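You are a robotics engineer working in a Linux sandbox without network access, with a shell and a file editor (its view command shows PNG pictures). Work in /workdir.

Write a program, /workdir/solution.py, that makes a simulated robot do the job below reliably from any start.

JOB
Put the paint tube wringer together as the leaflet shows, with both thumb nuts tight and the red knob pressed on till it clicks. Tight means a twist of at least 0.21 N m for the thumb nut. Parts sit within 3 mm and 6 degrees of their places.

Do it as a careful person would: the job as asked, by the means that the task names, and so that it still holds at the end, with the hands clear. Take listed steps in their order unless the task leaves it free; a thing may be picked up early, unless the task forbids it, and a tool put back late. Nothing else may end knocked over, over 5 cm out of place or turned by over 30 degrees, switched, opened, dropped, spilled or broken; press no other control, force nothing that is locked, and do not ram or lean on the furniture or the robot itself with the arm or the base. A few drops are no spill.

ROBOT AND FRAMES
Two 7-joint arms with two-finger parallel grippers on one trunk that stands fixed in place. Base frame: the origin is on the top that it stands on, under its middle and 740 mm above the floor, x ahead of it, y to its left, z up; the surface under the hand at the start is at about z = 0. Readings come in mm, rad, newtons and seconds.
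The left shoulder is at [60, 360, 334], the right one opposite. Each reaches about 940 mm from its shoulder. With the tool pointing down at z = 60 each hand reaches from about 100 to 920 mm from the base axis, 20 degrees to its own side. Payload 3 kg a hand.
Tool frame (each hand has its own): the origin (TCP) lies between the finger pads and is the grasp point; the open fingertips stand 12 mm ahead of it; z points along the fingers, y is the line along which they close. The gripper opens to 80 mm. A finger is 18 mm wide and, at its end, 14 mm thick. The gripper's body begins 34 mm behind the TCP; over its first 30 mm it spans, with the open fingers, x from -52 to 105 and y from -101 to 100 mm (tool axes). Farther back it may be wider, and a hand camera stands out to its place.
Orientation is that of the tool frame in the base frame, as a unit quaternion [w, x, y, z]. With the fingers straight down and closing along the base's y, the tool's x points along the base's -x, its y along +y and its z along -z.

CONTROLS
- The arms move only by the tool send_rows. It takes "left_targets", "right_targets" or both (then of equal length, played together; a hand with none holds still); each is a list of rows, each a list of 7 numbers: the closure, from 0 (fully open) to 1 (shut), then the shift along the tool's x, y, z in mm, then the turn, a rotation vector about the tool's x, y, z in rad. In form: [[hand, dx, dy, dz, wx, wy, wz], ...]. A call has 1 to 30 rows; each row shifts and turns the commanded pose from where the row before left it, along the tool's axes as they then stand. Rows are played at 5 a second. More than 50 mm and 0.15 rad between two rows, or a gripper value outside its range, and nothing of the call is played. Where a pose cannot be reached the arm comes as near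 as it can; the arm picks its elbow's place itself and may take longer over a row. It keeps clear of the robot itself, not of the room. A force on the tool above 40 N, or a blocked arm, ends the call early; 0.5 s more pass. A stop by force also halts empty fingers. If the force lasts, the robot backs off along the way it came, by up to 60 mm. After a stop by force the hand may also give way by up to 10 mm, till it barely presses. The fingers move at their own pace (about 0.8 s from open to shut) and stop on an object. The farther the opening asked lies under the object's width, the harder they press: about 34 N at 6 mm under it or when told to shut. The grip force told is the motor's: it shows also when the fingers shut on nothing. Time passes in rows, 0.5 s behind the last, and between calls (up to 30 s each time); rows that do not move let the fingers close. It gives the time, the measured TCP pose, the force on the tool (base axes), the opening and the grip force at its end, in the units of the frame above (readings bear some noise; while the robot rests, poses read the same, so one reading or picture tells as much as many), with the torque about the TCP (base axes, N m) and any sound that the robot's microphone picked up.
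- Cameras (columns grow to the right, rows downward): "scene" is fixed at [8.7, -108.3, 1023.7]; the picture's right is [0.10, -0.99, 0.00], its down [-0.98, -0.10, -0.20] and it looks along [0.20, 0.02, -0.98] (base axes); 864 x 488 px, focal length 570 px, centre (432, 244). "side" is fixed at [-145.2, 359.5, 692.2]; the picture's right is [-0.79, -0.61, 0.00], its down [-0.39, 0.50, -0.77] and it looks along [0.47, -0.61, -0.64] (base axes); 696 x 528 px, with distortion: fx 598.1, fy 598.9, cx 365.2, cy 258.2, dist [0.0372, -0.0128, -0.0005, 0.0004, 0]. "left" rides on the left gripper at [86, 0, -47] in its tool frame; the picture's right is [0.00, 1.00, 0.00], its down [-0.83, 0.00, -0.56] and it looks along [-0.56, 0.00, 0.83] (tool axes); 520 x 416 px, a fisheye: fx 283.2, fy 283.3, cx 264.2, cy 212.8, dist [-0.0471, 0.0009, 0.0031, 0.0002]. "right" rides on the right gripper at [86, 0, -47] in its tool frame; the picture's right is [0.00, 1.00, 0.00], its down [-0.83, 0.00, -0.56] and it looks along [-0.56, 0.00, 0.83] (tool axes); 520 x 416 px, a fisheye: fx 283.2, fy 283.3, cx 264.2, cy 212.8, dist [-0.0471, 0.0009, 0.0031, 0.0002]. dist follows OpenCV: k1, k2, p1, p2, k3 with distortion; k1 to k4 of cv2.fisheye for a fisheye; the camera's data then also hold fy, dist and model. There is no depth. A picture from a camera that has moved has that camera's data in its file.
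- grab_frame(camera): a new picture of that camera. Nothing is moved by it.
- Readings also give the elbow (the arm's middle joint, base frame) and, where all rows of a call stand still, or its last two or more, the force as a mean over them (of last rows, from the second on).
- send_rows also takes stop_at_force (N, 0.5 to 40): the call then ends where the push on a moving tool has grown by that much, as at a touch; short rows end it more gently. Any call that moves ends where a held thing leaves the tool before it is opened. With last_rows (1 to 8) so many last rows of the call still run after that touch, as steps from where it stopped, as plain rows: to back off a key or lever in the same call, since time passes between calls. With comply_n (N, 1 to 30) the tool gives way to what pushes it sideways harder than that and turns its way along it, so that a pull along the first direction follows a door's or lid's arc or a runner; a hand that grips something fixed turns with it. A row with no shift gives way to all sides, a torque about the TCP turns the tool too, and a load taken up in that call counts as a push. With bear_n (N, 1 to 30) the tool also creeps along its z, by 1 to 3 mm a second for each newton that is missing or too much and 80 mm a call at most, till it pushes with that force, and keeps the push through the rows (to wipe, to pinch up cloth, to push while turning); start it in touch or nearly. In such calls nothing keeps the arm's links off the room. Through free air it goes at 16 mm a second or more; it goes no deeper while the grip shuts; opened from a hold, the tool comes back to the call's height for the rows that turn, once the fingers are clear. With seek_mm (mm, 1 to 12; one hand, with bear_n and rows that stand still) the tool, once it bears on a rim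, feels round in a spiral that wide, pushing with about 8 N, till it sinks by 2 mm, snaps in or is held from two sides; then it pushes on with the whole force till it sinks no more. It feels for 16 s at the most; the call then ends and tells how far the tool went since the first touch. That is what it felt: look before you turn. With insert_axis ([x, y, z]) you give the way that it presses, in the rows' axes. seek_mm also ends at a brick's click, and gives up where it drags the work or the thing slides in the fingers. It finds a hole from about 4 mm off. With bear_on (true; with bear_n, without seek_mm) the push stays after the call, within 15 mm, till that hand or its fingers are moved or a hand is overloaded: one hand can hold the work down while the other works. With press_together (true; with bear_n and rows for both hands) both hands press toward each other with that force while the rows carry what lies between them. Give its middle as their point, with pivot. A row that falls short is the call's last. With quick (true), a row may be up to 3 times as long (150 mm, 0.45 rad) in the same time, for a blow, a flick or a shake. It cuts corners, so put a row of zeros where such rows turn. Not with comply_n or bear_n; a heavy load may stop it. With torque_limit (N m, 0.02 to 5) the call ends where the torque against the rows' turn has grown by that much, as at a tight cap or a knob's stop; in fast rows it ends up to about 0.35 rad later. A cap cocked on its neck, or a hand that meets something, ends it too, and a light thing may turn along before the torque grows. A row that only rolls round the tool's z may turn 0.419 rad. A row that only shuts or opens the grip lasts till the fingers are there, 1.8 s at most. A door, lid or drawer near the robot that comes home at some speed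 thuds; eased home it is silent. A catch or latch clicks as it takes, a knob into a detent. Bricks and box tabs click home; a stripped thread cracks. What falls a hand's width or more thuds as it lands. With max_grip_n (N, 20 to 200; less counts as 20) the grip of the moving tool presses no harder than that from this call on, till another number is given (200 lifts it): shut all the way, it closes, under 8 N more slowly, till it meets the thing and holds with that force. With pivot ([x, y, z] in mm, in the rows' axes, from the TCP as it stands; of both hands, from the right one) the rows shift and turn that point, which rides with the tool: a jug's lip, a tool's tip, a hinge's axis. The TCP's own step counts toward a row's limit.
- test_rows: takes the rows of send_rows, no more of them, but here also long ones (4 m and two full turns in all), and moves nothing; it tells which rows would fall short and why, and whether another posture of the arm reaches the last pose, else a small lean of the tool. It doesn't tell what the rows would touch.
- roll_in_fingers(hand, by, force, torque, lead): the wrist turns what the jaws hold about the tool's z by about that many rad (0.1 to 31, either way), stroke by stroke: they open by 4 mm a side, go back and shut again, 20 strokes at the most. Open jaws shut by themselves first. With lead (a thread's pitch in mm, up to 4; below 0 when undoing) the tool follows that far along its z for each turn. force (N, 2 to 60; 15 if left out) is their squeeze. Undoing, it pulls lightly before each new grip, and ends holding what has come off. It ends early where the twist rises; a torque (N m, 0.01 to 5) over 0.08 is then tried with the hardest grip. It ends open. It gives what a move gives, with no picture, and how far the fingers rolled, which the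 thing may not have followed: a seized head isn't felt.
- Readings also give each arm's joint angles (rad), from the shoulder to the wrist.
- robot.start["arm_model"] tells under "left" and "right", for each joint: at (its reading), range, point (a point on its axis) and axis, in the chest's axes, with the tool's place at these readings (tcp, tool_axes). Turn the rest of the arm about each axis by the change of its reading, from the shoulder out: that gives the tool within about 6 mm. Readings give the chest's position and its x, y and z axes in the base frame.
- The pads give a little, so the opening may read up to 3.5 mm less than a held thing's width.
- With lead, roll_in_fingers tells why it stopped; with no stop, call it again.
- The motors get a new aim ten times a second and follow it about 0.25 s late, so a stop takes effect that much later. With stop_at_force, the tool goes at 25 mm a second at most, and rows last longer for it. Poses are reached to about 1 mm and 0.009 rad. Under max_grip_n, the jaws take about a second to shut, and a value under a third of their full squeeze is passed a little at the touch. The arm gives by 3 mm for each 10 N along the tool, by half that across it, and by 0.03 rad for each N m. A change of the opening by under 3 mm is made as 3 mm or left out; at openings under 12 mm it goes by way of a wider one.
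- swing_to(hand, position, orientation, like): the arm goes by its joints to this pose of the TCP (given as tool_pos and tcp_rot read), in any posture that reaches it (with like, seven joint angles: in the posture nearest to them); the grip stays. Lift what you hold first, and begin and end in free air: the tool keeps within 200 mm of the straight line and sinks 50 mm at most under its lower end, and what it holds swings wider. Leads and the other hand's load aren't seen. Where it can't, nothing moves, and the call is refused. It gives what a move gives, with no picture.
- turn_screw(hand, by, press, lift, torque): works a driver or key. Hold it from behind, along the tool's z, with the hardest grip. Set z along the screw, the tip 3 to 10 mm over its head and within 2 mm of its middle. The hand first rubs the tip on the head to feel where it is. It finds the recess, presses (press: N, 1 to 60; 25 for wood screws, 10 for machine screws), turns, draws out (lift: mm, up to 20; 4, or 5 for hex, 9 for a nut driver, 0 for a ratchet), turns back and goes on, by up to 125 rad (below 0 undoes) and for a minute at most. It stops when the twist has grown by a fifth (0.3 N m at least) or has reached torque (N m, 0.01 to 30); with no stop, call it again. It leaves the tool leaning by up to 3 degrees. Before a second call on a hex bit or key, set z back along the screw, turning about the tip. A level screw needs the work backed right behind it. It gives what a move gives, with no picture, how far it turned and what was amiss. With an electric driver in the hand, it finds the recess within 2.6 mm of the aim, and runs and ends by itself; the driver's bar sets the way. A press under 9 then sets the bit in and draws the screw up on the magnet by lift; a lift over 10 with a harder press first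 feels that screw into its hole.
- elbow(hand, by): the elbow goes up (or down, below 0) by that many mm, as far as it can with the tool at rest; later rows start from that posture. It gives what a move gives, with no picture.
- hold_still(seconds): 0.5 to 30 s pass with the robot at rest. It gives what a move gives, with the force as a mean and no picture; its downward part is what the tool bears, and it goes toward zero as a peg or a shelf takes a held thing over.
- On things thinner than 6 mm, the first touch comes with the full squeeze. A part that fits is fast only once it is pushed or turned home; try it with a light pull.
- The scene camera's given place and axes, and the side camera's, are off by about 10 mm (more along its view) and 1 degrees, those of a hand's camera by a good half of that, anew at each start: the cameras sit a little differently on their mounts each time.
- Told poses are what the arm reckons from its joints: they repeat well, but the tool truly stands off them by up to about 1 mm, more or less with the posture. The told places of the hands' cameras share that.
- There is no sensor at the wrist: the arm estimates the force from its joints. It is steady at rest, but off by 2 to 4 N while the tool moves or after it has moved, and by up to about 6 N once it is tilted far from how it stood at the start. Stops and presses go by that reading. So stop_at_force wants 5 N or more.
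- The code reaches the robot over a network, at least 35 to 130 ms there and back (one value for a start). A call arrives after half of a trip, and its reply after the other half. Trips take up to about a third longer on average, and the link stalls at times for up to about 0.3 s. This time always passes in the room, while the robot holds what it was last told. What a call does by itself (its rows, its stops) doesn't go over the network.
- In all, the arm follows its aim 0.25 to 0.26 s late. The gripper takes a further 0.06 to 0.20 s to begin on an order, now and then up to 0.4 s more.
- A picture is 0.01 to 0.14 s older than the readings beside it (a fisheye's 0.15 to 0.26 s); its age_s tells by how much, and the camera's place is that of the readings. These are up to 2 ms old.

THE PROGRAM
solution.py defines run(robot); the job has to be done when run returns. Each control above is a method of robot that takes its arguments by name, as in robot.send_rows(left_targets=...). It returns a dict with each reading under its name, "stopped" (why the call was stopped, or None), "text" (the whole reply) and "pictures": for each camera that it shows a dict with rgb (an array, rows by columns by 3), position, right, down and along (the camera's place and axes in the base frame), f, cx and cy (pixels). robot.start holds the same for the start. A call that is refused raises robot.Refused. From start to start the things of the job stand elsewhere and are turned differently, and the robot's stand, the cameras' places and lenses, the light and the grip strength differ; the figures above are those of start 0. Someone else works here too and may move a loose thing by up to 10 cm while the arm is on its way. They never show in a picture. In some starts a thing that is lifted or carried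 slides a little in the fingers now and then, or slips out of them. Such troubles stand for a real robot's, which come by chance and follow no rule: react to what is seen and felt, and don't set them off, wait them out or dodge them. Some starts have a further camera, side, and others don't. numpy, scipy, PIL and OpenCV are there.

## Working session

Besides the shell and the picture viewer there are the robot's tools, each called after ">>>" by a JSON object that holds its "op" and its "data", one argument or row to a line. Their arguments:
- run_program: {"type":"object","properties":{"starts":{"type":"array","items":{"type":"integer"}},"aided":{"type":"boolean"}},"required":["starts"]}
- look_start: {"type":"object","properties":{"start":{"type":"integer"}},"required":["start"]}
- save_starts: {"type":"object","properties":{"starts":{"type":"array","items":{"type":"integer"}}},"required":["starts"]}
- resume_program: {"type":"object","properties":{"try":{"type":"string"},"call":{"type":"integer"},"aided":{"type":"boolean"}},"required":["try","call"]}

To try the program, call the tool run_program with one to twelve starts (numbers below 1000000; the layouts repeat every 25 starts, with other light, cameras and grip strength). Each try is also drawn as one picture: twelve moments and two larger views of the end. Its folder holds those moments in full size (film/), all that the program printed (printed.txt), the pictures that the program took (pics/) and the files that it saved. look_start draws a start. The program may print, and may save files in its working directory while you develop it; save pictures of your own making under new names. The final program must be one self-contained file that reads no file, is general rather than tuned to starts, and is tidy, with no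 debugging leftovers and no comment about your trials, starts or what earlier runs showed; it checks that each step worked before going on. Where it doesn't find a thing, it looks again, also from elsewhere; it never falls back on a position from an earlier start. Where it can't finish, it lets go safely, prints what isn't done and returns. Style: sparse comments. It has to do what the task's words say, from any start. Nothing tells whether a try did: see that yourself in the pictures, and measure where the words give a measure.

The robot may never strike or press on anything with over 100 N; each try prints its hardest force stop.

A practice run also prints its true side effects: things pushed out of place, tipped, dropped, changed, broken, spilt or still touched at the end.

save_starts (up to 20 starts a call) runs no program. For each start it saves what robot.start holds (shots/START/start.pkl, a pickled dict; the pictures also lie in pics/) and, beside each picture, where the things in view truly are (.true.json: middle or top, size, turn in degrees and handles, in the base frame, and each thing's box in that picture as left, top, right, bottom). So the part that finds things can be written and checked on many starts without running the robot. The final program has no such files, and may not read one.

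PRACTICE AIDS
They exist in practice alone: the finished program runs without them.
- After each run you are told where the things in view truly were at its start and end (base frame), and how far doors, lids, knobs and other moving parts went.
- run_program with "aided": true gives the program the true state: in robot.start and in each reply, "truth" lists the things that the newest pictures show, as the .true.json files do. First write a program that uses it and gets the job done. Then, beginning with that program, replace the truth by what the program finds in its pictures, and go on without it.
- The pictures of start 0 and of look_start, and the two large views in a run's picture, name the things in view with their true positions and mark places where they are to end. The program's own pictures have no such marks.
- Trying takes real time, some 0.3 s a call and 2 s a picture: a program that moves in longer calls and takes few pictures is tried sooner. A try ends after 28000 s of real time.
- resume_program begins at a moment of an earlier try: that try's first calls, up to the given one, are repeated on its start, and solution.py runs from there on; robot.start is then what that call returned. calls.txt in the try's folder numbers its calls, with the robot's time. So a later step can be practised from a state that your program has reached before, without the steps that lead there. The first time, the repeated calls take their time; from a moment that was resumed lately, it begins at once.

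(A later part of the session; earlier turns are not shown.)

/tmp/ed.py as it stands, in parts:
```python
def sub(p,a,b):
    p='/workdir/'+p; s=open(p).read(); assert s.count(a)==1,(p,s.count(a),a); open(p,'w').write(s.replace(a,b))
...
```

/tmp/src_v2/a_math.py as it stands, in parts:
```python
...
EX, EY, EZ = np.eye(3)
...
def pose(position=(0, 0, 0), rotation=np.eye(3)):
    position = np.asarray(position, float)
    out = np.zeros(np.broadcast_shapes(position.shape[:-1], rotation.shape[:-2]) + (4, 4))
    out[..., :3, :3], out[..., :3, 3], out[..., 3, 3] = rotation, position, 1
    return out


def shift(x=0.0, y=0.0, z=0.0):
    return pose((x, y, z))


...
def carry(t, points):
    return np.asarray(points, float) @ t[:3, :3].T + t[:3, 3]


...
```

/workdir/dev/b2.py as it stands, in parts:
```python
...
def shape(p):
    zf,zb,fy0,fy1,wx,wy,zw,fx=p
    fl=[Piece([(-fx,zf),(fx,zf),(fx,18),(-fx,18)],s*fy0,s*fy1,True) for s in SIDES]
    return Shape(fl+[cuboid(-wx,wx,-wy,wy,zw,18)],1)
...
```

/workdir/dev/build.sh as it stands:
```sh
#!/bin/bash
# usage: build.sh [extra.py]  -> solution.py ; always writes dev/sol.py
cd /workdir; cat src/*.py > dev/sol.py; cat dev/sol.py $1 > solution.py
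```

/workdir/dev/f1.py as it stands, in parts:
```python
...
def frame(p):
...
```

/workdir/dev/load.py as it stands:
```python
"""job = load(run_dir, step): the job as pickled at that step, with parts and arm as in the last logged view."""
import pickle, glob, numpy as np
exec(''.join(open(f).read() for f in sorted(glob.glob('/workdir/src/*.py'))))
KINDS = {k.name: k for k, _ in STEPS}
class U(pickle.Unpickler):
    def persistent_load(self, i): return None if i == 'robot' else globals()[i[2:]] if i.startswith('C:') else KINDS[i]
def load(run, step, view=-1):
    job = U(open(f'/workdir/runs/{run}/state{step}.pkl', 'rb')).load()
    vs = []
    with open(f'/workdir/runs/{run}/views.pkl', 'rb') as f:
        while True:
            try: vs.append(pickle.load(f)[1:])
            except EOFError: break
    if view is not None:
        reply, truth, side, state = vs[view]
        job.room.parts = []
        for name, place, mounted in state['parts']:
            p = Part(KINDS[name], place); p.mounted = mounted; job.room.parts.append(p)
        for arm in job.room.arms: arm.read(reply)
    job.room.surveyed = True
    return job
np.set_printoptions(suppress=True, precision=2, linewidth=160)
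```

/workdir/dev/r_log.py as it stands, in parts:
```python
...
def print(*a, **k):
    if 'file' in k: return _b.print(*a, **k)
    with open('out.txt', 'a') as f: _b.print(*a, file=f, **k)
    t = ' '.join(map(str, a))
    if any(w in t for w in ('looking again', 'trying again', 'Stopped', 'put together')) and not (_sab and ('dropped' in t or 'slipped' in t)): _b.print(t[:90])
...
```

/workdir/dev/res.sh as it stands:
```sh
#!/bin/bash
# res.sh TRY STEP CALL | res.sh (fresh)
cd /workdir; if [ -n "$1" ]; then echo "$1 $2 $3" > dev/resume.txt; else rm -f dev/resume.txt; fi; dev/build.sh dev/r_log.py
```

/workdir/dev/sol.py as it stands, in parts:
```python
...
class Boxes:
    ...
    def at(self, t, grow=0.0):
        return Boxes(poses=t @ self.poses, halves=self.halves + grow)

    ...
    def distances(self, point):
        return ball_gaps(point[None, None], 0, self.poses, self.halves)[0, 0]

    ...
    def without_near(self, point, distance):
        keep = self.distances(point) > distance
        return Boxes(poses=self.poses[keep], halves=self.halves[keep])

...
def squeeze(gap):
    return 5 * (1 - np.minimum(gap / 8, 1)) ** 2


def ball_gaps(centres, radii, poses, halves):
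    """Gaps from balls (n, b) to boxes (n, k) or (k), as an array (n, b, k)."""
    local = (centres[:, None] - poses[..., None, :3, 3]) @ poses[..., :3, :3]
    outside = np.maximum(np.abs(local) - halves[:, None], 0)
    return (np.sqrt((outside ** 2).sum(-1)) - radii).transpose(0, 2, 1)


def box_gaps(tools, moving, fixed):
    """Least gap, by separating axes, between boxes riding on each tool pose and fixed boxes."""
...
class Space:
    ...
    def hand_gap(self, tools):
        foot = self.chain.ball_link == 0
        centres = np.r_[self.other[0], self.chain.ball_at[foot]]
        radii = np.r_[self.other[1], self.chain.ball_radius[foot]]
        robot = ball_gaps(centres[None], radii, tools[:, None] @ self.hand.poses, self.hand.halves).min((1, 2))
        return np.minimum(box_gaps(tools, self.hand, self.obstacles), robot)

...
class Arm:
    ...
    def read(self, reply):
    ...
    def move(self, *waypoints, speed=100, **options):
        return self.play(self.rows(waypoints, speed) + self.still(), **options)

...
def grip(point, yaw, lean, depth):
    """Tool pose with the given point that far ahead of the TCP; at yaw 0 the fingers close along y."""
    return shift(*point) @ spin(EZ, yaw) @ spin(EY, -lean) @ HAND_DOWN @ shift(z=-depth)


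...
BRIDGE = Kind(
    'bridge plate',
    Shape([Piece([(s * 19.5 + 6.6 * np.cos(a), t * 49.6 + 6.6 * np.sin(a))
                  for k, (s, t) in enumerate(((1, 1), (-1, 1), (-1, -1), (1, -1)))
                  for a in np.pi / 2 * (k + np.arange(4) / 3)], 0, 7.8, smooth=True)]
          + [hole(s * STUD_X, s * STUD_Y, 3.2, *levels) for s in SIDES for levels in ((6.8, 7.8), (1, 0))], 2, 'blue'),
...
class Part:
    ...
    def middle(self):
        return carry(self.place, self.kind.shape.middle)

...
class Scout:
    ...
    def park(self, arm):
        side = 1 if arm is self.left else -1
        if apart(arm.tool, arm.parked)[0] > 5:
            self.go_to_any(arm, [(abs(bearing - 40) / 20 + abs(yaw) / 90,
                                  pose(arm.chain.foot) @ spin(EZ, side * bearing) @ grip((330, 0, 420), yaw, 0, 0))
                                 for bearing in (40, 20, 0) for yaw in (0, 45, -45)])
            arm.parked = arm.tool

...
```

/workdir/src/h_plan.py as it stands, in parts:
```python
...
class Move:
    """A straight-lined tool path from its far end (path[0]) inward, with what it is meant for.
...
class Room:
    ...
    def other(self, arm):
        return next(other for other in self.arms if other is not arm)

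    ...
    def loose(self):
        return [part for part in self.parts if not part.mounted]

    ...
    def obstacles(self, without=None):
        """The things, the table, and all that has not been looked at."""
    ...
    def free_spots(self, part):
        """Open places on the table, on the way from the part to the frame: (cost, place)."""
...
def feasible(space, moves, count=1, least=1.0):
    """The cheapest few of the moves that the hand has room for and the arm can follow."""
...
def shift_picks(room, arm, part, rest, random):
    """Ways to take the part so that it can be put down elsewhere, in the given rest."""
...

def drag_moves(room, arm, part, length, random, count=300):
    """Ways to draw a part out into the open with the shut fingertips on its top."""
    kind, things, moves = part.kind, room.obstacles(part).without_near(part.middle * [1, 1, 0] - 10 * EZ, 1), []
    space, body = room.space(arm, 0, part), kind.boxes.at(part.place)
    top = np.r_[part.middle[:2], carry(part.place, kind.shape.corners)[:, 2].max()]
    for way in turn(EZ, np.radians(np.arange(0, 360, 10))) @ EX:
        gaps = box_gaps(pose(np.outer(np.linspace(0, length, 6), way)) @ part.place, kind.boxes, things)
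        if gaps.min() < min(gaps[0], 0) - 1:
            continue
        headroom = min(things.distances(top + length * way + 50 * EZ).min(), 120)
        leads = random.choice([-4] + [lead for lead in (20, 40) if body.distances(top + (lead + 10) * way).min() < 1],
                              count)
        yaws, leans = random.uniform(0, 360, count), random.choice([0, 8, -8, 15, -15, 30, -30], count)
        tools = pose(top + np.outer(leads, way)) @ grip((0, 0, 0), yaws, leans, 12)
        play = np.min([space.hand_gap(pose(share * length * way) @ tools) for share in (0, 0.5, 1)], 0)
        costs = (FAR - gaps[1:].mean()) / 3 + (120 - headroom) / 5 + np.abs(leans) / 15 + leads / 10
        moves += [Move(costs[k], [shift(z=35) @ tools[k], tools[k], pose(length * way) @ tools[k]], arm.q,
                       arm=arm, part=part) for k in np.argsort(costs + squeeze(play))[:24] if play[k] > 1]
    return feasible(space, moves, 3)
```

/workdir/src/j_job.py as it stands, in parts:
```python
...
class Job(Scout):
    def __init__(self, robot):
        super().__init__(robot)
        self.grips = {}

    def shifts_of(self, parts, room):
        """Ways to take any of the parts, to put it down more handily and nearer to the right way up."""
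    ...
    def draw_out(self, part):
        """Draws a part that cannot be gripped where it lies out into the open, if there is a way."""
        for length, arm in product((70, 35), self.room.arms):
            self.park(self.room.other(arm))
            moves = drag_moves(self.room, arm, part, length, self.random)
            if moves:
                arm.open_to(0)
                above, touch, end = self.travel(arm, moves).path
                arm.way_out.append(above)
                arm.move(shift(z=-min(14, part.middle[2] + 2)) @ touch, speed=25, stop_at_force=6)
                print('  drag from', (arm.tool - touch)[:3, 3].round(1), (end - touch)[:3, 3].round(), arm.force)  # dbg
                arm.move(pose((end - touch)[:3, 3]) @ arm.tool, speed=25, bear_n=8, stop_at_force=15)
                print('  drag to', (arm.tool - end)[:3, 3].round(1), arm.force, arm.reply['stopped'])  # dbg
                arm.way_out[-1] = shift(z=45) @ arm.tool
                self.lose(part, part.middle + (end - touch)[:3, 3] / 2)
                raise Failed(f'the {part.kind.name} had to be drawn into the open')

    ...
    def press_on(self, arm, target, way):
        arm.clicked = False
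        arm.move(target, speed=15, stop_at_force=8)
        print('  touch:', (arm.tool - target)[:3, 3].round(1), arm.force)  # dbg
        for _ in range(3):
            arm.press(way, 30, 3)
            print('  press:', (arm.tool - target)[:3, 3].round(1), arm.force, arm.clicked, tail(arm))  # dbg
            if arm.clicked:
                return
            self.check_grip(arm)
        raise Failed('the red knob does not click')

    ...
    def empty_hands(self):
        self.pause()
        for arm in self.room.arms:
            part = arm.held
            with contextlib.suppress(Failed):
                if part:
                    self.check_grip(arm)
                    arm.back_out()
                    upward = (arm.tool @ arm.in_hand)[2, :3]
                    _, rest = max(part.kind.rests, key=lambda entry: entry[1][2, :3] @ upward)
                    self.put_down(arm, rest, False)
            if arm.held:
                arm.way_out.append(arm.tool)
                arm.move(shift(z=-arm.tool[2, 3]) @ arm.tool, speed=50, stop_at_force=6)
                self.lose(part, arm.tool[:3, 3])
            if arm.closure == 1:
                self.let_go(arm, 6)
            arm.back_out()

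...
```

```bash
cd /workdir && grep -B3 -h "passed its limit" runs/064_start6046/log.txt | cut -c1-700 | head -24; grep -h "bear_n': 8, 'stop" -A1 runs/064_start6096/log.txt | grep -o "joint angles: [^|]*\|stopped[^|]\{0,80\}" | paste - - | head -20; python3 -c "
import pickle;s=pickle.load(open('/workdir/shots/21/start.pkl','rb'));print([j['range'] for j in s['arm_model']['right']['joints']] if 'joints' in s['arm_model']['right'] else s['arm_model']['right'])" | cut -c1-600; grep -h "drag" runs/03[89]*/out.txt
```

```text
392 send_rows 0.00024466227459244723, -2.2104039315219263e-05], [1.0, -0.6456183242639497, 0.018565791065725534, 4.498775567016377, -0.00011501091036046527, -0.0002446622745924539, -2.2104039315215695e-05], [1.0, 0.0, 0.0, 0.0, 0.0, 0.0, 0.0]], 'stop_at_force': 6} 
    clock: 639.2 | right_tool_pos: [342.7, -456.8, 21.6] | right_tcp_rot: [-0.068, -0.217, 0.974, -0.016] | right_wrist_force: [-0.3, 0.6, 0.4] | right_moment: [-0.06, -0.03, 0.01] | right_gripper_width: 0.0 | right_finger_force: 23.4 | right_joint angles: [-0.23, 0.244, -0.171, 2.889, -0.545, 0.122, -0.29] | right_elbow: [208.0, -409.0, 621.2] | right joints allow a turn about the tool's z of: [3.665, -3.84] | stopped in row 9 (right hand): the force on the tool changed by as much as was asked; the commanded pose now lies on the row's line, as far along as the tool got
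393 send_rows 8836275e-18, -2.3651522696558185e-17], [1.0, 1.2909203970119734, -4.826752891312253, 0.1896867280205683, 4.2554246974576555e-18, -4.283724828836275e-18, -2.3651522696558185e-17], [1.0, 0.0, 0.0, 0.0, 0.0, 0.0, 0.0]], 'bear_n': 8, 'stop_at_force': 15} 
    clock: 640.2 | right_tool_pos: [343.0, -459.4, 21.4] | right_tcp_rot: [-0.068, -0.218, 0.974, -0.014] | right_wrist_force: [-1.8, -0.5, 2.4] | right_moment: [0.08, -0.04, 0.04] | right_gripper_width: 0.0 | right_finger_force: 0.0 | right_joint angles: [-0.246, 0.246, -0.161, 2.885, -0.538, 0.126, -0.305] | right_elbow: [208.0, -410.9, 621.0] | right joints allow a turn about the tool's z of: [3.665, -3.84] | stops so far: 1, the hardest at 40 N | stopped in row 2 (right hand): the force on the tool passed its limit at 40 N (the readings are from after the stop); the commanded pose is now the measured one
--
431 send_rows  -0.00012148909527209378, 8.082149741578879e-05], [1.0, -1.1911788466982216, -0.011077318034267591, 4.373925728916156, -0.00029249140313519344, -0.00012148909527216273, 8.082149741576995e-05], [1.0, 0.0, 0.0, 0.0, 0.0, 0.0, 0.0]], 'stop_at_force': 6} 
    clock: 775.8 | right_tool_pos: [343.3, -458.3, 22.2] | right_tcp_rot: [-0.128, -0.202, 0.971, -0.027] | right_wrist_force: [0.4, 0.5, 2.8] | right_moment: [0.0, -0.1, 0.05] | right_gripper_width: 0.0 | right_finger_force: 22.9 | right_joint angles: [-0.377, 0.243, 0.009, 2.822, -0.618, 0.323, -0.169] | right_elbow: [204.9, -417.1, 621.0] | right joints allow a turn about the tool's z of: [3.491, -3.665] | stops so far: 1, the hardest at 40 N | stopped in row 9 (right hand): the force on the tool changed by as much as was asked; the commanded pose now lies on the row's line, as far along as the tool got
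432 send_rows 2605296377e-17, 3.077522131477332e-17], [1.0, 1.1271392003714311, -4.861664130634949, 0.30623374060194664, 1.4222224519400174e-18, 1.3444102605296377e-17, 3.077522131477332e-17], [1.0, 0.0, 0.0, 0.0, 0.0, 0.0, 0.0]], 'bear_n': 8, 'stop_at_force': 15} 
    clock: 777.5 | right_tool_pos: [347.0, -477.6, 22.3] | right_tcp_rot: [-0.127, -0.203, 0.971, -0.026] | right_wrist_force: [-0.1, 1.5, 2.0] | right_moment: [-0.03, -0.04, -0.09] | right_gripper_width: 0.0 | right_finger_force: 0.1 | right_joint angles: [-0.408, 0.253, -0.009, 2.798, -0.618, 0.328, -0.22] | right_elbow: [205.9, -424.0, 618.9] | right joints allow a turn about the tool's z of: [3.491, -3.665] | stops so far: 2, the hardest at 40 N | stopped in row 6 (right hand): the force on the tool passed its limit at 40 N (the readings are from after the stop); the commanded pose is now the measured one
--
470 test_rows 613521397, 0.000734870245538872, 0.0012087160957969614, 0.0012346143186617211], [1.0, 2.2547753848477328, -17.354134607173137, 0.0, 0.0, 0.0, 2.46411996048851e-17], [1.0, 2.2547753848477043, -17.354134607173137, 0.0, 0.0, 0.0, 2.46411996048851e-17]]} 
    every row is in reach
471 send_rows 0.00026860357684376786, 0.00027435873748033656], [1.0, 0.019590287167673637, -0.006585185601579724, 4.5545724400571785, 0.00016330449900863858, 0.00026860357684377036, 0.00027435873748031357], [1.0, 0.0, 0.0, 0.0, 0.0, 0.0, 0.0]], 'stop_at_force': 6} 
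    clock: 909.6 | right_tool_pos: [343.6, -453.5, 20.2] | right_tcp_rot: [0.0, -0.238, 0.971, 0.0] | right_wrist_force: [0.1, 0.2, 1.4] | right_moment: [-0.06, 0.1, 0.15] | right_gripper_width: 0.0 | right_finger_force: 0.0 | right_joint angles: [0.012, 0.473, -0.536, 2.566, -2.164, -0.284, 1.23] | right_elbow: [267.9, -400.1, 583.0] | right joints allow a turn about the tool's z of: [1.222, -5.585] | stops so far: 3, the hardest at 40 N | stopped in row 9 (right hand): the force on the tool passed its limit at 40 N (the readings are from after the stop); the commanded pose is now the measured one
--
565 send_rows .00018321762437346068, -0.0005248582390856962], [1.0, -0.0010894976778104137, 0.002020106323584514, 4.553764283495225, -0.00025538129580959026, 0.00018321762437346063, -0.0005248582390855578], [1.0, 0.0, 0.0, 0.0, 0.0, 0.0, 0.0]], 'stop_at_force': 6} 
    clock: 1177.8 | right_tool_pos: [353.4, -457.3, 20.1] | right_tcp_rot: [0.001, -0.164, 0.986, 0.0] | right_wrist_force: [-0.9, 2.6, 1.9] | right_moment: [-0.13, -0.02, 0.14] | right_gripper_width: 0.0 | right_finger_force: 23.0 | right_joint angles: [1.058, 0.625, -0.981, 2.77, 1.59, 0.508, -1.745] | right_elbow: [228.7, -199.9, 564.1] | right joints allow a turn about the tool's z of: [3.665, -1.92] | stops so far: 3, the hardest at 40 N | stopped in row 9 (right hand): the force on the tool changed by as much as was asked; the commanded pose now lies on the row's line, as far along as the tool got
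566 send_rows 9247395e-19, -1.4943066889631593e-18], [1.0, 0.6758735170302828, -4.322478453589611, 8.5027647326541e-05, 2.664260211218756e-20, -3.218187659247395e-19, -1.4943066889631593e-18], [1.0, 0.0, 0.0, 0.0, 0.0, 0.0, 0.0]], 'bear_n': 8, 'stop_at_force': 15} 
    clock: 1178.8 | right_tool_pos: [353.2, -461.2, 20.2] | right_tcp_rot: [0.001, -0.163, 0.987, 0.001] | right_wrist_force: [0.4, 0.6, 2.1] | right_moment: [0.0, 0.04, 0.06] | right_gripper_width: 0.0 | right_finger_force: 0.4 | right_joint angles: [1.045, 0.628, -0.983, 2.766, 1.587, 0.513, -1.754] | right_elbow: [231.0, -202.2, 563.1] | right joints allow a turn about the tool's z of: [3.665, -1.92] | stops so far: 4, the hardest at 40 N | stopped in row 3 (right hand): the force on the tool passed its limit at 40 N (the readings are from after the stop); the commanded pose is now the measured one
--
610 send_rows e-06, -6.605620378812958e-05, 0.00030768657552494757], [1.0, -0.6179602054078828, 0.02123828607784617, 4.514922130529406, 6.509182097651094e-06, -6.605620378815736e-05, 0.0003076865755247924], [1.0, 0.0, 0.0, 0.0, 0.0, 0.0, 0.0]], 'stop_at_force': 6} 
    clock: 1307.9 | right_tool_pos: [351.6, -463.1, 21.6] | right_tcp_rot: [-0.069, -0.174, 0.982, -0.012] | right_wrist_force: [-0.2, 0.1, 4.4] | right_moment: [0.09, -0.11, 0.08] | right_gripper_width: 0.0 | right_finger_force: 21.7 | right_joint angles: [1.414, -0.688, -2.059, 2.742, -1.442, 0.726, 0.34] | right_elbow: [96.0, -599.1, 554.1] | right joints allow a turn about the tool's z of: [1.745, -3.84] | stops so far: 4, the hardest at 40 N | stopped in row 9 (right hand): the force on the tool changed by as much as was asked; the commanded pose now lies on the row's line, as far along as the tool got
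611 send_rows 5187876059e-18, -4.360997949232946e-17], [1.0, 1.7012421148467922, -4.695649346426535, 0.23801781882031037, 2.776339116097662e-18, 5.983275187876059e-18, -4.360997949232946e-17], [1.0, 0.0, 0.0, 0.0, 0.0, 0.0, 0.0]], 'bear_n': 8, 'stop_at_force': 15} 
    clock: 1309.1 | right_tool_pos: [350.8, -470.4, 21.7] | right_tcp_rot: [-0.068, -0.173, 0.982, -0.012] | right_wrist_force: [0.2, 1.2, -0.2] | right_moment: [0.06, 0.04, 0.01] | right_gripper_width: 0.0 | right_finger_force: 0.1 | right_joint angles: [1.396, -0.684, -2.059, 2.74, -1.44, 0.723, 0.318] | right_elbow: [92.0, -598.8, 554.0] | right joints allow a turn about the tool's z of: [1.745, -3.84] | stops so far: 5, the hardest at 40 N | stopped in row 3 (right hand): the force on the tool passed its limit at 40 N (the readings are from after the stop); the commanded pose is now the measured one
joint angles: [-0.052, 0.595, -0.595, 2.358, -2.255, -0.417, 1.477] 	joint angles: [-1.564, 0.55, 0.895, 2.761, -1.541, 0.421, 0.356] 
joint angles: [-0.127, 0.518, -0.503, 2.452, -2.307, -0.33, 1.421] 	joint angles: [-0.442, 0.267, -0.035, 2.824, -0.583, 0.166, -0.271] 
stopped in row 3 (right hand): the force on the tool changed by as much as was asked; t	joint angles: [-1.609, 0.538, 0.873, 2.747, -1.508, 0.405, 0.243] 
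stopped in row 2 (right hand): the force on the tool changed by as much as was asked; t	joint angles: [-1.054, 0.386, 0.578, 2.719, -2.506, 0.19, -1.009] 
stopped in row 5 (right hand): the force on the tool changed by as much as was asked; t	joint angles: [-1.606, 0.562, 0.953, 2.705, -1.318, 0.586, 0.251] 
joint angles: [-1.574, 0.536, 0.878, 2.761, -1.529, 0.405, 0.356] 	joint angles: [-0.279, 0.257, -0.086, 2.852, -0.442, 0.154, -0.26] 
stopped in row 2 (right hand): the force on the tool passed its limit at 40 N (the read	joint angles: [1.068, 0.632, -0.986, 2.766, 1.585, 0.515, -1.801] 
stopped in row 2 (right hand): the force on the tool passed its limit at 40 N (the read	joint angles: [1.447, -0.562, -2.15, 2.763, -1.389, 0.592, 0.307] 
joint angles: [0.953, 0.599, -0.949, 2.772, 1.288, 0.45, -1.62] 	stopped in row 3 (right hand): the force on the tool changed by as much as was asked; t
joint angles: [1.101, 0.648, -0.998, 2.766, 1.588, 0.529, -1.791] 	joint angles: [0.927, 0.579, -0.935, 2.765, 1.56, 0.459, -1.881] 
joint angles: [1.07, 0.62, -0.977, 2.773, 1.59, 0.501, -1.745] 	joint angles: [1.466, -0.595, -2.135, 2.738, -1.405, 0.625, 0.22] 
joint angles: [0.908, 0.499, -0.841, 2.78, 1.531, 0.365, -1.745] 	joint angles: [1.021, 0.661, -1.009, 2.758, 1.585, 0.552, -1.997] 
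stopped in row 8 (right hand): the force on the tool changed by as much as was asked; t	joint angles: [-0.471, 0.396, -0.108, 2.539, -2.506, -0.087, -0.702] 
stopped in row 2 (right hand): the force on the tool passed its limit at 40 N (the read	
{'at': [0.02618, -0.09704, -0.02566, 2.19283, -0.00279, 1.04545, 0.00209], 'range': [[-2.86234, 2.86234], [-1.72788, 1.72788], [-2.86234, 2.86234], [0.10472, 3.03687], [-2.86234, 2.86234], [-0.57596, 3.12414], [-3.64774, 2.07694]], 'point': [[60.0, -360.0, 0.0], [60.0, -360.0, 0.0], [29.4, -360.8, 314.6], [111.5, -360.8, 322.5], [485.1, -360.2, 201.4], [485.1, -360.2, 201.4], [573.2, -360.0, 94.4]], 'axis': [[0.0, 0.0, 1.0], [-0.0262, 0.9997, 0.0], [-0.0968, -0.0025, 0.9953], [-0.0007, 1.0, 0.0025], [0.8653, 0.0018, -0.5013], [-0.0021, 1.0, 0.0001], [0.0002, 0.0001, -1.0]], 'slides': [False, F
  drag from [ 0.4 -0.4  0.8] [-12.  69.   0.] [-0.9 -0.2  1.4]
  drag to [  5.8 -33.8  -0.8] [-0.7 -0.1  5.1] stopped in row 9 (right hand): the force on the tool passed its limit at 40 N (the readings are from after the stop); the commanded pose is now the measured one
  drag from [ 0.3 -0.4  0.6] [12. 69.  0.] [ 0.1 -0.5  1.7]
  drag to [-10.3 -61.    0.3] [ 0.4 -0.2  1.5] stopped in row 4 (right hand): the force on the tool changed by as much as was asked; the commanded pose now lies on the row's line, as far along as the tool got
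  drag from [-0.4  0.7 -0.2] [ 35. -61.   0.] [-1.5  1.   3.4]
  drag to [-31.5  54.3   0. ] [-2.1  0.   2.7] stopped in row 3 (right hand): the force on the tool passed its limit at 40 N (the readings are from after the stop); the commanded pose is now the measured one
  drag from [ 0.3 -0.4  0.6] [12. 69.  0.] [ 1.4 -1.6  1.4]
  drag to [ -4.9 -27.6   0.6] [ 0.4 -1.9  1.3] stopped in row 10 (right hand): the force on the tool changed by as much as was asked; the commanded pose now lies on the row's line, as far along as the tool got
  drag from [-0.2 -0.3 -0.3] [ 12. -69.   0.] [-0.5  1.1  2.9]
  drag to [-4.5 20.2 -0.3] [ 1.5 -2.1  3.4] stopped in row 12 (right hand): the force on the tool changed by as much as was asked; the commanded pose now lies on the row's line, as far along as the tool got
  drag from [ 0.1  0.4 -0.3] [-54.  45.   0.] [-0.5 -1.   0.7]
  drag to [ 0.2 -1.1 -0.3] [ 1.8 -3.3  6.9] None
  drag from [-0.6 -0.4  0.4] [-35. -61.   0.] [-0.3 -0.5  0.8]
  drag to [0.6 0.8 0.1] [-0.1  4.   8.5] None
  drag from [-0.2  0.2 -0.3] [-12. -69.   0.] [ 0.7 -0.7  2.6]
  drag to [ 0.7  0.1 -0.3] [0.4 1.4 7.6] None
```

```bash
cd /workdir && sed -n 1,22p src/a_math.py && python3 - <<'EOF'
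import sys; sys.path.insert(0,'/tmp')
from ed import sub
s=open('/workdir/src/h_plan.py').read()
i=s.index('def drag_moves')
s=s[:i]+'''def ways_out(room, part):
    """Short straight shifts along the table that bring a part nearer to open ground: (cost, shift)."""
    things = room.obstacles(part).without_near(part.middle * [1, 1, 0] - 10 * EZ, 1)
    grid = 10.0 * np.mgrid[-20:21, -20:21, :1].reshape(3, -1).T
    gaps = box_gaps(pose(grid) @ part.place, part.kind.boxes, things).reshape(41, 41)
    free = gaps > min(gaps[20, 20], 0) - 1
    headroom = ball_gaps(grid[None] + part.middle + 70 * EZ, 0, things.poses, things.halves)[0].min(1)
    costs = np.maximum(110 - headroom, 0).reshape(41, 41) + np.maximum(30 - gaps, 0)
    for _ in range(40):
        costs = ndimage.grey_erosion(np.where(free, costs, np.inf), structure=-np.hypot(*np.mgrid[-1:2, -1:2]))
    return [(cost, step) for cost, step in zip(costs.ravel(), grid)
            if np.linalg.norm(step) < 75 and cost < costs[20, 20] - 1.5
            and free[tuple(np.linspace((20, 20), 20 + step[:2] / 10, 8).round().astype(int).T)].all()]


def drag_moves(room, arm, part, random, count=200):
    """Ways to draw a part toward open ground with the shut fingertips on its top."""
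    space, body, moves = room.space(arm, 0, part), part.kind.boxes.at(part.place), []
    top = np.r_[part.middle[:2], carry(part.place, part.kind.shape.corners)[:, 2].max()]
    for cost, step in ways_out(room, part):
        way = step / np.linalg.norm(step)
        leads = [-4] + [lead for lead in (20, 40) if body.distances(top + (lead + 10) * way).min() < 1]
        leads, leans = random.choice(leads, count), random.choice([0, 8, -8, 15, -15, 30, -30], count)
        tools = pose(top + np.outer(leads, way)) @ grip((0, 0, 0), random.uniform(0, 360, count), leans, 12)
        gaps = np.min([space.hand_gap(pose(share * step) @ tools) for share in (0, 0.5, 1)], 0)
        costs = 3 * cost + np.abs(leans) / 15 + leads / 10
        moves += [Move(costs[k], [shift(z=35) @ tools[k], tools[k], pose(step) @ tools[k]], arm.q, arm=arm, part=part)
                  for k in np.argsort(costs + squeeze(gaps))[:12] if gaps[k] > 1]
    return feasible(space, moves, 3)


'''
open('/workdir/src/h_plan.py','w').write(s)
sub('src/j_job.py','''        for length, arm in product((70, 35), self.room.arms):
            self.park(self.room.other(arm))
            moves = drag_moves(self.room, arm, part, length, self.random)
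''','''        for arm in self.room.arms:
            self.park(self.room.other(arm))
            moves = drag_moves(self.room, arm, part, self.random)
''')
sub('src/j_job.py','''                arm.move(pose((end - touch)[:3, 3]) @ arm.tool, speed=25, bear_n=8, stop_at_force=15)
                print('  drag to', (arm.tool - end)[:3, 3].round(1), arm.force, arm.reply['stopped'])  # dbg
''','''                for _ in range(3):
                    if not arm.move(shift(*(end - arm.tool)[:2, 3]) @ arm.tool, speed=25, bear_n=8, stop_at_force=15):
                        break
                    print('  drag at', (arm.tool - end)[:3, 3].round(1), arm.force, arm.reply['stopped'][:70])  # dbg
''')
sub('src/j_job.py','''            self.grips = {}
            points =''','''            self.grips = {}
            room.clutter += kind.boxes.at(parts[0].place, 90)
            points =''')
EOF
grep -n "def shift" -A3 src/a_math.py
```

```text
"""Puts the paint tube wringer together, guided by the hand cameras. Lengths are in mm."""
import contextlib
import copy
from itertools import product

import cv2
import numpy as np
from scipy.linalg import block_diag
from scipy.spatial.transform import Rotation

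EX, EY, EZ = np.eye(3)
HAND_DOWN = np.diag([-1.0, 1.0, -1.0, 1.0])


class Failed(Exception):
    """Something did not work out, and may be tried again."""


class Stuck(Exception):
    """The job cannot be finished."""


39:def shift(x=0.0, y=0.0, z=0.0):
40-    return pose((x, y, z))
41-
42-
```

```bash
cd /workdir && python3 - <<'EOF'
import sys; sys.path.insert(0,'/tmp')
from ed import sub
sub('src/a_math.py','from scipy.linalg import block_diag\n','from scipy.linalg import block_diag\nfrom scipy.ndimage import grey_erosion\n')
sub('src/h_plan.py','ndimage.grey_erosion','grey_erosion')
EOF
cat > /tmp/t5.py <<'EOF'
exec(open('/workdir/dev/load.py').read())
import time
job = load('061_start6021', 4); room = job.room
part = [p for p in room.loose() if p.kind is BRIDGE][0]
r=np.random.default_rng(0)
for it in range(9):
    print('at',part.middle, len(ways_out(room,part)))
    picks=[m for arm in room.arms[:] for m in shift_picks(room,arm,part,BRIDGE.rests[0][1],r)]
    if picks: print('pickable',picks[0].cost); break
    for arm in room.arms:
        t=time.time()
        mv=drag_moves(room,arm,part,r)
        print(arm.side,round(time.time()-t,1),[(round(float(m.cost),1),(m.path[2]-m.path[1])[:2,3].round().tolist(),(carry(m.path[1],(0,0,12))-part.middle).round().tolist()) for m in mv[:3]])
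        if mv: break
    if mv: part.place=pose((mv[0].path[2]-mv[0].path[1])[:3,3])@part.place
    else:
        room.clutter += part.kind.boxes.at(part.place, 90)
        near=[o for o in room.loose() if o is not part and not o.shifts and np.linalg.norm(o.middle-[part.middle,room.frame[:3,3]],axis=1).min()<130]
        print('neighbours',[(o.kind.name,o.middle) for o in near])
        if not near: break
        near[0].place=room.free_spots(near[0])[0][1]@near[0].kind.rests[0][1]; near[0].shifts=1; print(near[0].middle)
EOF
python3 /tmp/t5.py
```

```text
at [ 334.93 -417.82    3.15] 15
right 1.3 [(169.9, [20.0, -50.0], [15.0, -37.0, 4.0]), (170.9, [20.0, 0.0], [-4.0, 0.0, 4.0]), (171.1, [20.0, 0.0], [-4.0, 0.0, 4.0])]
at [ 354.93 -467.82    3.15] 0
right 0.0 []
left 0.0 []
neighbours [('tube guide', array([ 341.03, -577.69,    7.93]))]
[ 325. -746.    8.]
at [ 354.93 -467.82    3.15] 25
right 1.8 [(17.1, [-20.0, -70.0], [-5.0, -19.0, 4.0]), (17.4, [-20.0, -70.0], [-5.0, -19.0, 4.0]), (17.7, [-20.0, -70.0], [-5.0, -19.0, 4.0])]
at [ 334.93 -537.82    3.15] 33
right 2.5 [(1.1, [-30.0, -40.0], [2.0, 3.0, 4.0]), (1.1, [-30.0, -30.0], [3.0, 3.0, 4.0]), (1.1, [-40.0, -40.0], [3.0, 3.0, 4.0])]
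at [ 304.93 -577.82    3.15] 0
pickable 3.731180094622415
```

```bash
cd /workdir && echo '{4: [(75, -18, -20)]}' > dev/sabotage.txt && dev/res.sh
```

```text
(no output)
```

>>> {"op": "run_program", "data": {
  "starts": [6046,6071,6030,6037],
  "aided": true
}}

```text
start 6046: the program ran to its end; ended at 1557 s after 842 calls; force stops 5, the hardest at 40 N; side effects: none; picture: runs/065_start6046/film.png
truly, at the start (base frame, mm): long axle roller middle [213.0, -277.0, 24.0], turned -21.0 degrees; short axle roller middle [164.0, -248.0, 24.0], turned -21.0 degrees; brass pressure block middle [141.0, -155.0, 9.0], turned 84.0 degrees; brass pressure block middle [355.0, -338.0, 9.0], turned 43.0 degrees; bridge plate middle [241.0, -649.0, 4.0], turned -110.0 degrees; tube guide middle [341.0, -578.0, 8.0], turned 168.0 degrees; thumb nut middle [39.0, -603.0, 8.0], turned 166.0 degrees; thumb nut middle [331.0, -384.0, 8.0], turned -4.0 degrees; red hand knob middle [306.0, -228.0, 29.0], turned 86.0 degrees; wringer leaflet middle [495.0, -486.0, 133.0], turned -89.0 degrees; wheel chock middle [307.0, -215.0, 12.0], turned -94.0 degrees
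truly, at the end (base frame, mm): long axle roller middle [260.0, -410.0, 44.0], turned 180.0 degrees; short axle roller middle [260.0, -401.0, 67.0], turned 0.0 degrees; brass pressure block middle [260.0, -355.0, 81.0], turned -90.0 degrees; brass pressure block middle [260.0, -445.0, 81.0], turned 90.0 degrees; bridge plate middle [347.0, -401.0, 4.0], turned -94.0 degrees; tube guide middle [341.0, -578.0, 8.0], turned 168.0 degrees; thumb nut middle [39.0, -603.0, 8.0], turned 166.0 degrees; thumb nut middle [400.0, -146.0, 8.0], turned -17.0 degrees; red hand knob middle [306.0, -228.0, 29.0], turned 86.0 degrees; wringer leaflet middle [495.0, -486.0, 133.0], turned -89.0 degrees; mold board middle [260.0, 530.0, 45.0], turned -90.0 degrees
the right arm found no way; trying again
the right arm found no way; trying again
the right arm found no way; looking again
the bridge plate had to be drawn into the open; looking again
the bridge plate had to be drawn into the open; looking again
no hand can get at the bridge plate; looking again
the bridge plate had to be drawn into the open; looking again
no hand can get at the bridge plate; looking again
no hand can get at the bridge plate; looking again
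no hand can get at the bridge plate; looking again
no hand can get at the bridge plate; looking again
no hand can get at the bridge plate; looking again
no hand can get at the bridge plate; looking again
no hand can get at the bridge plate; looking again
no hand can get at the bridge plate; looking again
no hand can get at the bridge plate; looking again
no hand can get at the bridge plate; looking again
no hand can get at the bridge plate; looking again
no hand can get at the bridge plate; looking again
no hand can get at the bridge plate; looking again
Stopped, since the bridge plate could not be mounted. Not done: bridge plate, thumb nut, t

start 6071: the program ran to its end; ended at 2836 s after 1183 calls; force stops 0; side effects: none; picture: runs/065_start6071/film.png
truly, at the start (base frame, mm): long axle roller middle [213.0, -277.0, 24.0], turned -21.0 degrees; short axle roller middle [164.0, -248.0, 24.0], turned -21.0 degrees; brass pressure block middle [141.0, -155.0, 9.0], turned 84.0 degrees; brass pressure block middle [355.0, -338.0, 9.0], turned 43.0 degrees; bridge plate middle [241.0, -649.0, 4.0], turned -110.0 degrees; tube guide middle [341.0, -578.0, 8.0], turned 168.0 degrees; thumb nut middle [39.0, -603.0, 8.0], turned 166.0 degrees; thumb nut middle [331.0, -384.0, 8.0], turned -4.0 degrees; red hand knob middle [306.0, -228.0, 29.0], turned 86.0 degrees; wringer leaflet middle [495.0, -486.0, 133.0], turned -89.0 degrees
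truly, at the end (base frame, mm): long axle roller middle [260.0, -409.0, 44.0], turned 0.0 degrees; short axle roller middle [260.0, -400.0, 68.0], turned -180.0 degrees; brass pressure block middle [260.0, -355.0, 81.0], turned 90.0 degrees; brass pressure block middle [260.0, -445.0, 81.0], turned 90.0 degrees; bridge plate middle [260.0, -400.0, 95.0], turned -90.0 degrees; tube guide middle [217.0, -400.0, 58.0], turned -90.0 degrees; thumb nut middle [277.0, -355.0, 106.0], turned -110.0 degrees; thumb nut middle [243.0, -445.0, 106.0], turned -32.0 degrees; red hand knob middle [260.0, -466.0, 44.0], turned -180.0 degrees; wringer leaflet middle [495.0, -486.0, 133.0], turned -89.0 degrees; mold board middle [260.0, 530.0, 45.0], turned -90.0 degrees
the thumb nut is not between the fingers; looking again
the bridge plate had to be drawn into the open; looking again
no hand can get at the bridge plate; looking again
no thumb nut is in sight; looking again
The wringer is put together.

start 6030: the program ran to its end; ended at 1806 s after 753 calls; force stops 4, the hardest at 40 N; side effects: none; picture: runs/065_start6030/film.png
truly, at the start (base frame, mm): long axle roller middle [167.0, -148.0, 24.0], turned 1.0 degrees; short axle roller middle [111.0, -139.0, 24.0], turned 1.0 degrees; brass pressure block middle [289.0, -156.0, 9.0], turned 51.0 degrees; brass pressure block middle [305.0, -661.0, 9.0], turned 64.0 degrees; bridge plate middle [249.0, -398.0, 4.0], turned -66.0 degrees; tube guide middle [213.0, -538.0, 8.0], turned 113.0 degrees; thumb nut middle [358.0, -339.0, 8.0], turned 123.0 degrees; thumb nut middle [330.0, -539.0, 8.0], turned 169.0 degrees; red hand knob middle [341.0, -25.0, 29.0], turned 63.0 degrees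; wringer leaflet middle [557.0, -312.0, 133.0], turned -94.0 degrees; wheel chock middle [346.0, -13.0, 12.0], turned -117.0 degrees
truly, at the end (base frame, mm): long axle roller middle [310.0, -259.0, 44.0], turned 0.0 degrees; short axle roller middle [310.0, -250.0, 68.0], turned 0.0 degrees; brass pressure block middle [310.0, -295.0, 81.0], turned -90.0 degrees; brass pressure block middle [310.0, -205.0, 81.0], turned 90.0 degrees; bridge plate middle [310.0, -249.0, 95.0], turned -90.0 degrees; tube guide middle [267.0, -250.0, 58.0], turned -90.0 degrees; thumb nut middle [293.0, -295.0, 106.0], turned 11.0 degrees; thumb nut middle [327.0, -205.0, 106.0], turned -123.0 degrees; red hand knob middle [310.0, -316.0, 44.0], turned 5.0 degrees; pink mold half middle [306.0, 508.0, 13.0], turned -87.0 degrees; mold board middle [310.0, 680.0, 45.0], turned -90.0 degrees; blue mold half middle [216.0, 508.0, 10.0], turned -87.0 degrees; pressure plate middle [399.0, 455.0, 5.0], turned -92.0 degrees; wooden wedge middle [255.0, 428.0, 8.0], turned -87.0 degrees
the bridge plate had to be drawn into the open; looking again
the bridge plate had to be drawn into the open; looking again
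the bridge plate had to be drawn into the open; looking again
the bridge plate had to be drawn into the open; looking again
the bridge plate had to be drawn into the open; looking again
The wringer is put together.

start 6037: the program ran to its end; ended at 1608 s after 698 calls; force stops 1, the hardest at 51 N; side effects: none; picture: runs/065_start6037/film.png
truly, at the start (base frame, mm): long axle roller middle [271.0, -219.0, 24.0], turned -3.0 degrees; short axle roller middle [215.0, -207.0, 24.0], turned -3.0 degrees; brass pressure block middle [157.0, -613.0, 9.0], turned -60.0 degrees; brass pressure block middle [173.0, -290.0, 9.0], turned 152.0 degrees; bridge plate middle [333.0, -563.0, 4.0], turned -87.0 degrees; tube guide middle [405.0, -408.0, 8.0], turned -131.0 degrees; thumb nut middle [215.0, -648.0, 8.0], turned -25.0 degrees; thumb nut middle [252.0, -806.0, 8.0], turned 164.0 degrees; red hand knob middle [263.0, -111.0, 29.0], turned 82.0 degrees; wringer leaflet middle [577.0, -292.0, 133.0], turned -90.0 degrees; wheel chock middle [265.0, -98.0, 12.0], turned -98.0 degrees; roller cradle middle [244.0, -208.0, 14.0], turned -93.0 degrees
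truly, at the end (base frame, mm): long axle roller middle [310.0, -359.0, 44.0], turned 0.0 degrees; short axle roller middle [310.0, -350.0, 68.0], turned 180.0 degrees; brass pressure block middle [310.0, -305.0, 81.0], turned 90.0 degrees; brass pressure block middle [310.0, -395.0, 81.0], turned -89.0 degrees; bridge plate middle [309.0, -350.0, 95.0], turned -90.0 degrees; tube guide middle [268.0, -350.0, 58.0], turned -90.0 degrees; thumb nut middle [293.0, -395.0, 106.0], turned -18.0 degrees; thumb nut middle [327.0, -305.0, 106.0], turned -7.0 degrees; red hand knob middle [310.0, -416.0, 44.0], turned 180.0 degrees
the right arm was stopped: stopped (right hand): the arm was blocked (arm near the robot's
the bridge plate had to be drawn into the open; looking again
the right arm was stopped: stopped (right hand): the force on the tool passed its limit at
The wringer is put together.
```

```bash
cd /workdir && rm -f dev/sabotage.txt; for s in 6046 6071 6030 6037; do echo == $s; grep -A300 "dropped on purpose" runs/065_start$s/out.txt | grep -E "drag|dropped|bridge plate \[|again| right | left " | cut -c1-190 | head -26; done; grep -B12 "dropped on purpose" runs/065_start6046/out.txt | cut -c1-200;  grep -B3 -A3 "arm was blocked" runs/065_start6037/out.txt | cut -c1-300
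```

```text
== 6046
< thud @485> [dropped on purpose at [ 336. -417.  122.] ] #63 the bridge plate slipped out of the fingers; looking again
[recover call 490] #64 #65 #66 bridge plate [(0.85, 334.0, -418.0), (0.81, 334.0, -418.0), (0.44, 279.0, -380.0)]
  drag from [0.3 0.2 1.5] [ 10. -60.   0.] [-0.6  0.4  1.2]
  drag at [-9.4 58.7  1.8] [0.4 0.9 1. ] stopped in row 2 (right hand): the force on the tool passed its limit 
  drag at [-8.9 53.8  1.8] [-0.4  0.6 -0.4] stopped in row 3 (right hand): the force on the tool changed by as muc
  drag at [-8.2 51.3  1.7] [-0.9  1.4  0.5] stopped in row 2 (right hand): the force on the tool changed by as muc
the bridge plate had to be drawn into the open; looking again
[recover call 531] #70 #71 #72 bridge plate [(0.95, 339.0, -434.0), (0.88, 339.0, -434.0), (0.46, 412.0, -395.0)]
  drag from [-0.1 -0.6  3.1] [ 0. 20.  0.] [0.2 2.1 1.2]
  drag at [  0.5 -18.9   2.6] [-1.3  1.8  2.1] stopped in row 2 (right hand): the force on the tool changed by as muc
  drag at [  1.2 -15.3   2.8] [-0.3  1.5  0.2] stopped in row 3 (right hand): the force on the tool changed by as muc
the bridge plate had to be drawn into the open; looking again
[recover call 569] #76 #77 #78 bridge plate [(0.94, 339.0, -415.0), (0.87, 339.0, -415.0), (0.58, 243.0, -396.0)]
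no hand can get at the bridge plate; looking again
[recover call 600] #82 #83 #84   drag from [-0.2  0.6  3. ] [10. 20.  0.] [0.8 1.3 0.7]
  drag at [ -9.1 -17.6   2.9] [0.6 0.6 0.9] stopped in row 2 (right hand): the force on the tool passed its limit 
the bridge plate had to be drawn into the open; looking again
[recover call 621] #85 #86 #87 bridge plate [(0.95, 347.0, -401.0), (0.88, 347.0, -401.0), (0.57, 247.0, -391.0)]
no hand can get at the bridge plate; looking again
[recover call 656] #91 #92 #93 no hand can get at the bridge plate; looking again
[recover call 671] #94 #95 #96 no hand can get at the bridge plate; looking again
[recover call 686] #97 #98 #99 no hand can get at the bridge plate; looking again
[recover call 701] #100 #101 #102 no hand can get at the bridge plate; looking again
[recover call 716] #103 #104 #105 no hand can get at the bridge plate; looking again
[recover call 731] #106 #107 #108 no hand can get at the bridge plate; looking again
[recover call 746] #109 #110 #111 no hand can get at the bridge plate; looking again
== 6071
< thud @310> [dropped on purpose at [ 335. -417.  122.] ] #41 the bridge plate slipped out of the fingers; looking again
bridge plate [(0.62, 329.0, -405.0), (0.57, 329.0, -405.0), (0.49, 276.0, -377.0)]
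  drag from [-0.7 -0.7 -7.8] [ 20. -70.   0.] [1.5 1.  3.1]
the bridge plate had to be drawn into the open; looking again
[recover call 478] #78 #79 #80 bridge plate [(0.59, 415.0, -564.0), (0.59, 237.0, -413.0), (0.59, 345.0, -478.0)]
no hand can get at the bridge plate; looking again
bridge plate [(0.64, 343.0, -476.0), (0.6, 343.0, -476.0), (0.56, 239.0, -402.0)]
bridge plate right shift 18.7 at 2060.3
bridge plate right direct 5.9 at 2099.9
  seek: [-0.9 -1.5 -0.7] stops so far: 6 | stopped in row 10 (right hand): it sank and bears again, or is held from two sides; the commanded pose is now the measured one
[step 5 call 928 cpu 1491]   [no way] False thumb nut right direct 9.2 at 2164.7
  seek: [-0.4  0.1  7. ] stops so far: 6 | stopped in row 10 (right hand): it sank and bears again, or is held from two sides; the commanded pose is now the measured one
[step 6 call 975 cpu 1493] no thumb nut is in sight; looking again
thumb nut right direct 11.7 at 2452.9
  seek: [-0.7  0.2  6. ] stops so far: 6 | stopped in row 10 (right hand): it sank and bears again, or is held from two sides; the commanded pose is now the measured one
[step 7 call 1050 cpu 1504] tube guide right direct 16.4 at 2697.6
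[step 8 call 1122 cpu 1526] red knob right direct 6.9 at 2784.1
< snap @1156>   press: [ 1.4 -0.5  0.8] [0.6 0.  0. ] True heard: snap | stops so far: 6 | stopped in row 10 (right hand): it sank and bears again, or is held from two sides; the commanded p
== 6030
< thud @261> [dropped on purpose at [ 385. -269.  121.] ] #36 the bridge plate slipped out of the fingers; looking again
[recover call 266] #37 #38 #39 bridge plate [(0.85, 385.0, -267.0), (0.75, 294.0, -253.0), (0.8, 385.0, -267.0)]
  drag from [-0.6  0.3  2.6] [ 30. -10.   0.] [-1.3  2.1  3.2]
  drag at [-26.6   9.6   2.9] [-0.6  2.1  0.4] stopped in row 3 (right hand): the force on the tool changed by as muc
  drag at [-25.3   9.3   2.5] [-0.4  2.6  1. ] stopped in row 2 (right hand): the force on the tool passed its limit 
  drag at [-22.4   8.6   2.6] [-0.8  2.1 -0.5] stopped in row 3 (right hand): the force on the tool changed by as muc
the bridge plate had to be drawn into the open; looking again
[recover call 312] #43 #44 #45 bridge plate [(0.97, 391.0, -271.0), (0.91, 391.0, -271.0), (0.49, 308.0, -298.0)]
  drag from [0.4 0.1 2.5] [ 20. -20.   0.] [-0.8  0.7  1.4]
  drag at [-8.   7.3  2.6] [-0.2 -0.8  3.7] stopped in row 5 (left hand): the force on the tool changed by as much
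the bridge plate had to be drawn into the open; looking again
[recover call 352] #49 #50 #51 bridge plate [(0.96, 409.0, -291.0), (0.9, 409.0, -291.0), (0.49, 473.0, -382.0)]
  drag from [-0.5  0.6  1.4] [-10. -70.   0.] [-0.1  1.5  1.4]
the bridge plate had to be drawn into the open; looking again
[recover call 401] #55 #56 #57 bridge plate [(0.96, 400.0, -360.0), (0.9, 400.0, -360.0), (0.4, 291.0, -271.0)]
  drag from [-0.3  0.3  1.2] [  0. -70.   0.] [-0.3  1.7  1.7]
  drag at [-0.6 56.6  1.7] [-0.1  1.7  0.5] stopped in row 5 (right hand): the force on the tool changed by as muc
  drag at [-1.2 22.   2.5] [-0.2  1.7  2.1] stopped in row 9 (right hand): the force on the tool passed its limit 
  drag at [-0.7 19.8  1.8] [0.7 0.2 0.7] stopped in row 3 (right hand): the force on the tool passed its limit 
the bridge plate had to be drawn into the open; looking again
[recover call 439] #61 #62 #63 bridge plate [(0.96, 401.0, -407.0), (0.9, 401.0, -407.0), (0.54, 328.0, -235.0)]
  drag from [-0.1  1.   0.1] [-70. -20.   0.] [-0.2  2.1  0.6]
  drag at [57.6 17.7  0.4] [ 0.   1.2 -0.1] stopped in row 5 (right hand): the force on the tool changed by as muc
  drag at [27.8  8.1  0.2] [0.4 1.2 0.5] stopped in row 9 (right hand): the force on the tool passed its limit 
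the bridge plate had to be drawn into the open; looking again
[recover call 478] #67 #68 #69 bridge plate [(0.96, 331.0, -430.0), (0.9, 331.0, -430.0), (0.54, 341.0, -298.0)]
== 6037
[dropped on purpose at [ 386. -369.  123.] ] #43 the bridge plate slipped out of the fingers; looking again
[recover call 325] #44 #45 #46 bridge plate [(0.59, 384.0, -366.0), (0.58, 384.0, -366.0), (0.52, 323.0, -291.0)]
  drag from [ 0.2  0.2 -7. ] [10. 70.  0.] [-2.2  0.2  3.6]
the bridge plate had to be drawn into the open; looking again
[recover call 362] #50 #51 #52 bridge plate [(0.94, 388.0, -314.0), (0.87, 388.0, -314.0), (0.46, 313.0, -294.0)]
bridge plate right shift 21.0 at 725.5
the right arm was stopped: stopped (right hand): the force on the tool passed its limit at 51 N (the readings are from after the stop); the commanded pose is now the measured one; looking ag
#60 #61 #62 bridge plate right direct 6.6 at 792.6
[step 5 call 475 cpu 502] thumb nut right direct 7.8 at 844.5
  seek: [ 0.2 -1.   6. ] head pan, tilt: [-0.927, 1.026] | stops so far: 2, the hardest at 51 N | stopped in row 10 (right hand): it sank and bears again, or is held from two sides; the comm
[step 6 call 529 cpu 505] thumb nut right direct 8.3 at 1211.6
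  seek: [-1.3 -0.   6.3] head pan, tilt: [-0.927, 1.026] | stops so far: 2, the hardest at 51 N | stopped in row 10 (right hand): it sank and bears again, or is held from two sides; the comm
[step 7 call 574 cpu 507] tube guide right shift 12.9 at 1451.9
tube guide right direct 9.3 at 1489.3
[step 8 call 656 cpu 518] red knob right direct 4.2 at 1560.7
< snap @689>   press: [ 0.5 -1.   1.6] [-3.  -1.1 -0.6] True head pan, tilt: [-0.927, 1.026] | heard: snap | stops so far: 2, the hardest at 51 N | stopped in row 10 (right hand): it sank an
#50   in hand: 0.95/0.95 [-0.  -0.3  0.5] [ 0.1  0.1 -0.2]  [no way] False   [no way] False   [no way] False the right arm found no way; trying again
#51   in hand: 0.95/0.94 [-0.1 -0.3  0.5] [ 0.1 -0.  -0.3]  [no way] False   [no way] False   [no way] False the right arm found no way; looking again
[recover call 410] #52   in hand: 0.96/0.96 [-0.1 -0.4  0.6] [ 0.  -0.  -0.2]  put down [-0.3 -0.7 -0.5] [ 200. -621.    0.]
#53   lies: 0.97 [ 0.89  0.56  0.07 -0.   -0.    0.  ]
#54 #55 #56 bridge plate right shift 23.8 at 648.5
#57   above: 0.96 [-0.54 -0.05  0.04  0.   -0.    0.  ]
#58   down: 0.94 [ 0.18 -0.1   0.45  0.   -0.    0.  ]
#59   in hand: 0.94/0.94 [0.  0.3 0.2] [-0.1 -0.   0.6]  put down [ 0.2  0.1 -0.7] [ 200. -621.    0.]
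#60   lies: 0.98 [-0.26 -0.26  0.06  0.   -0.    0.  ]
bridge plate right direct 6.1 at 683.2
#61   above: 0.97 [ 0.03  0.45  0.05  0.    0.   -0.  ]
#62   down: 0.97 [ 0.05 -0.28  0.13  0.    0.   -0.  ]
< thud @485> [dropped on purpose at [ 336. -417.  122.] ] #63 the bridge plate slipped out of the fingers; looking again
#13   in hand: 0.82/0.83 [-1.3  0.1 -0.7] [-0.   1.  -0.1]  frame: 0.60 [0.1 0.2 0.4]
  in: False [-0.4  1.2  1. ] [-0.5  3.8  8.9]
#14   seated: 0.72 1 [0.1 0.5 1.1] 1.7
[step 1 call 99 cpu 72] the right arm was stopped: stopped (right hand): the arm was blocked (arm near the robot's body); the commanded pose is now the measured one; looking again
[recover call 103] #15 #16 #17 short roller right direct 6.7 at 204.0
#18   above: 0.81 [-0.42  0.44 -0.15  0.   -0.   -0.  ]
#19   down: 0.71 [ 0.49 -0.3   0.88  0.    0.    0.01]
```

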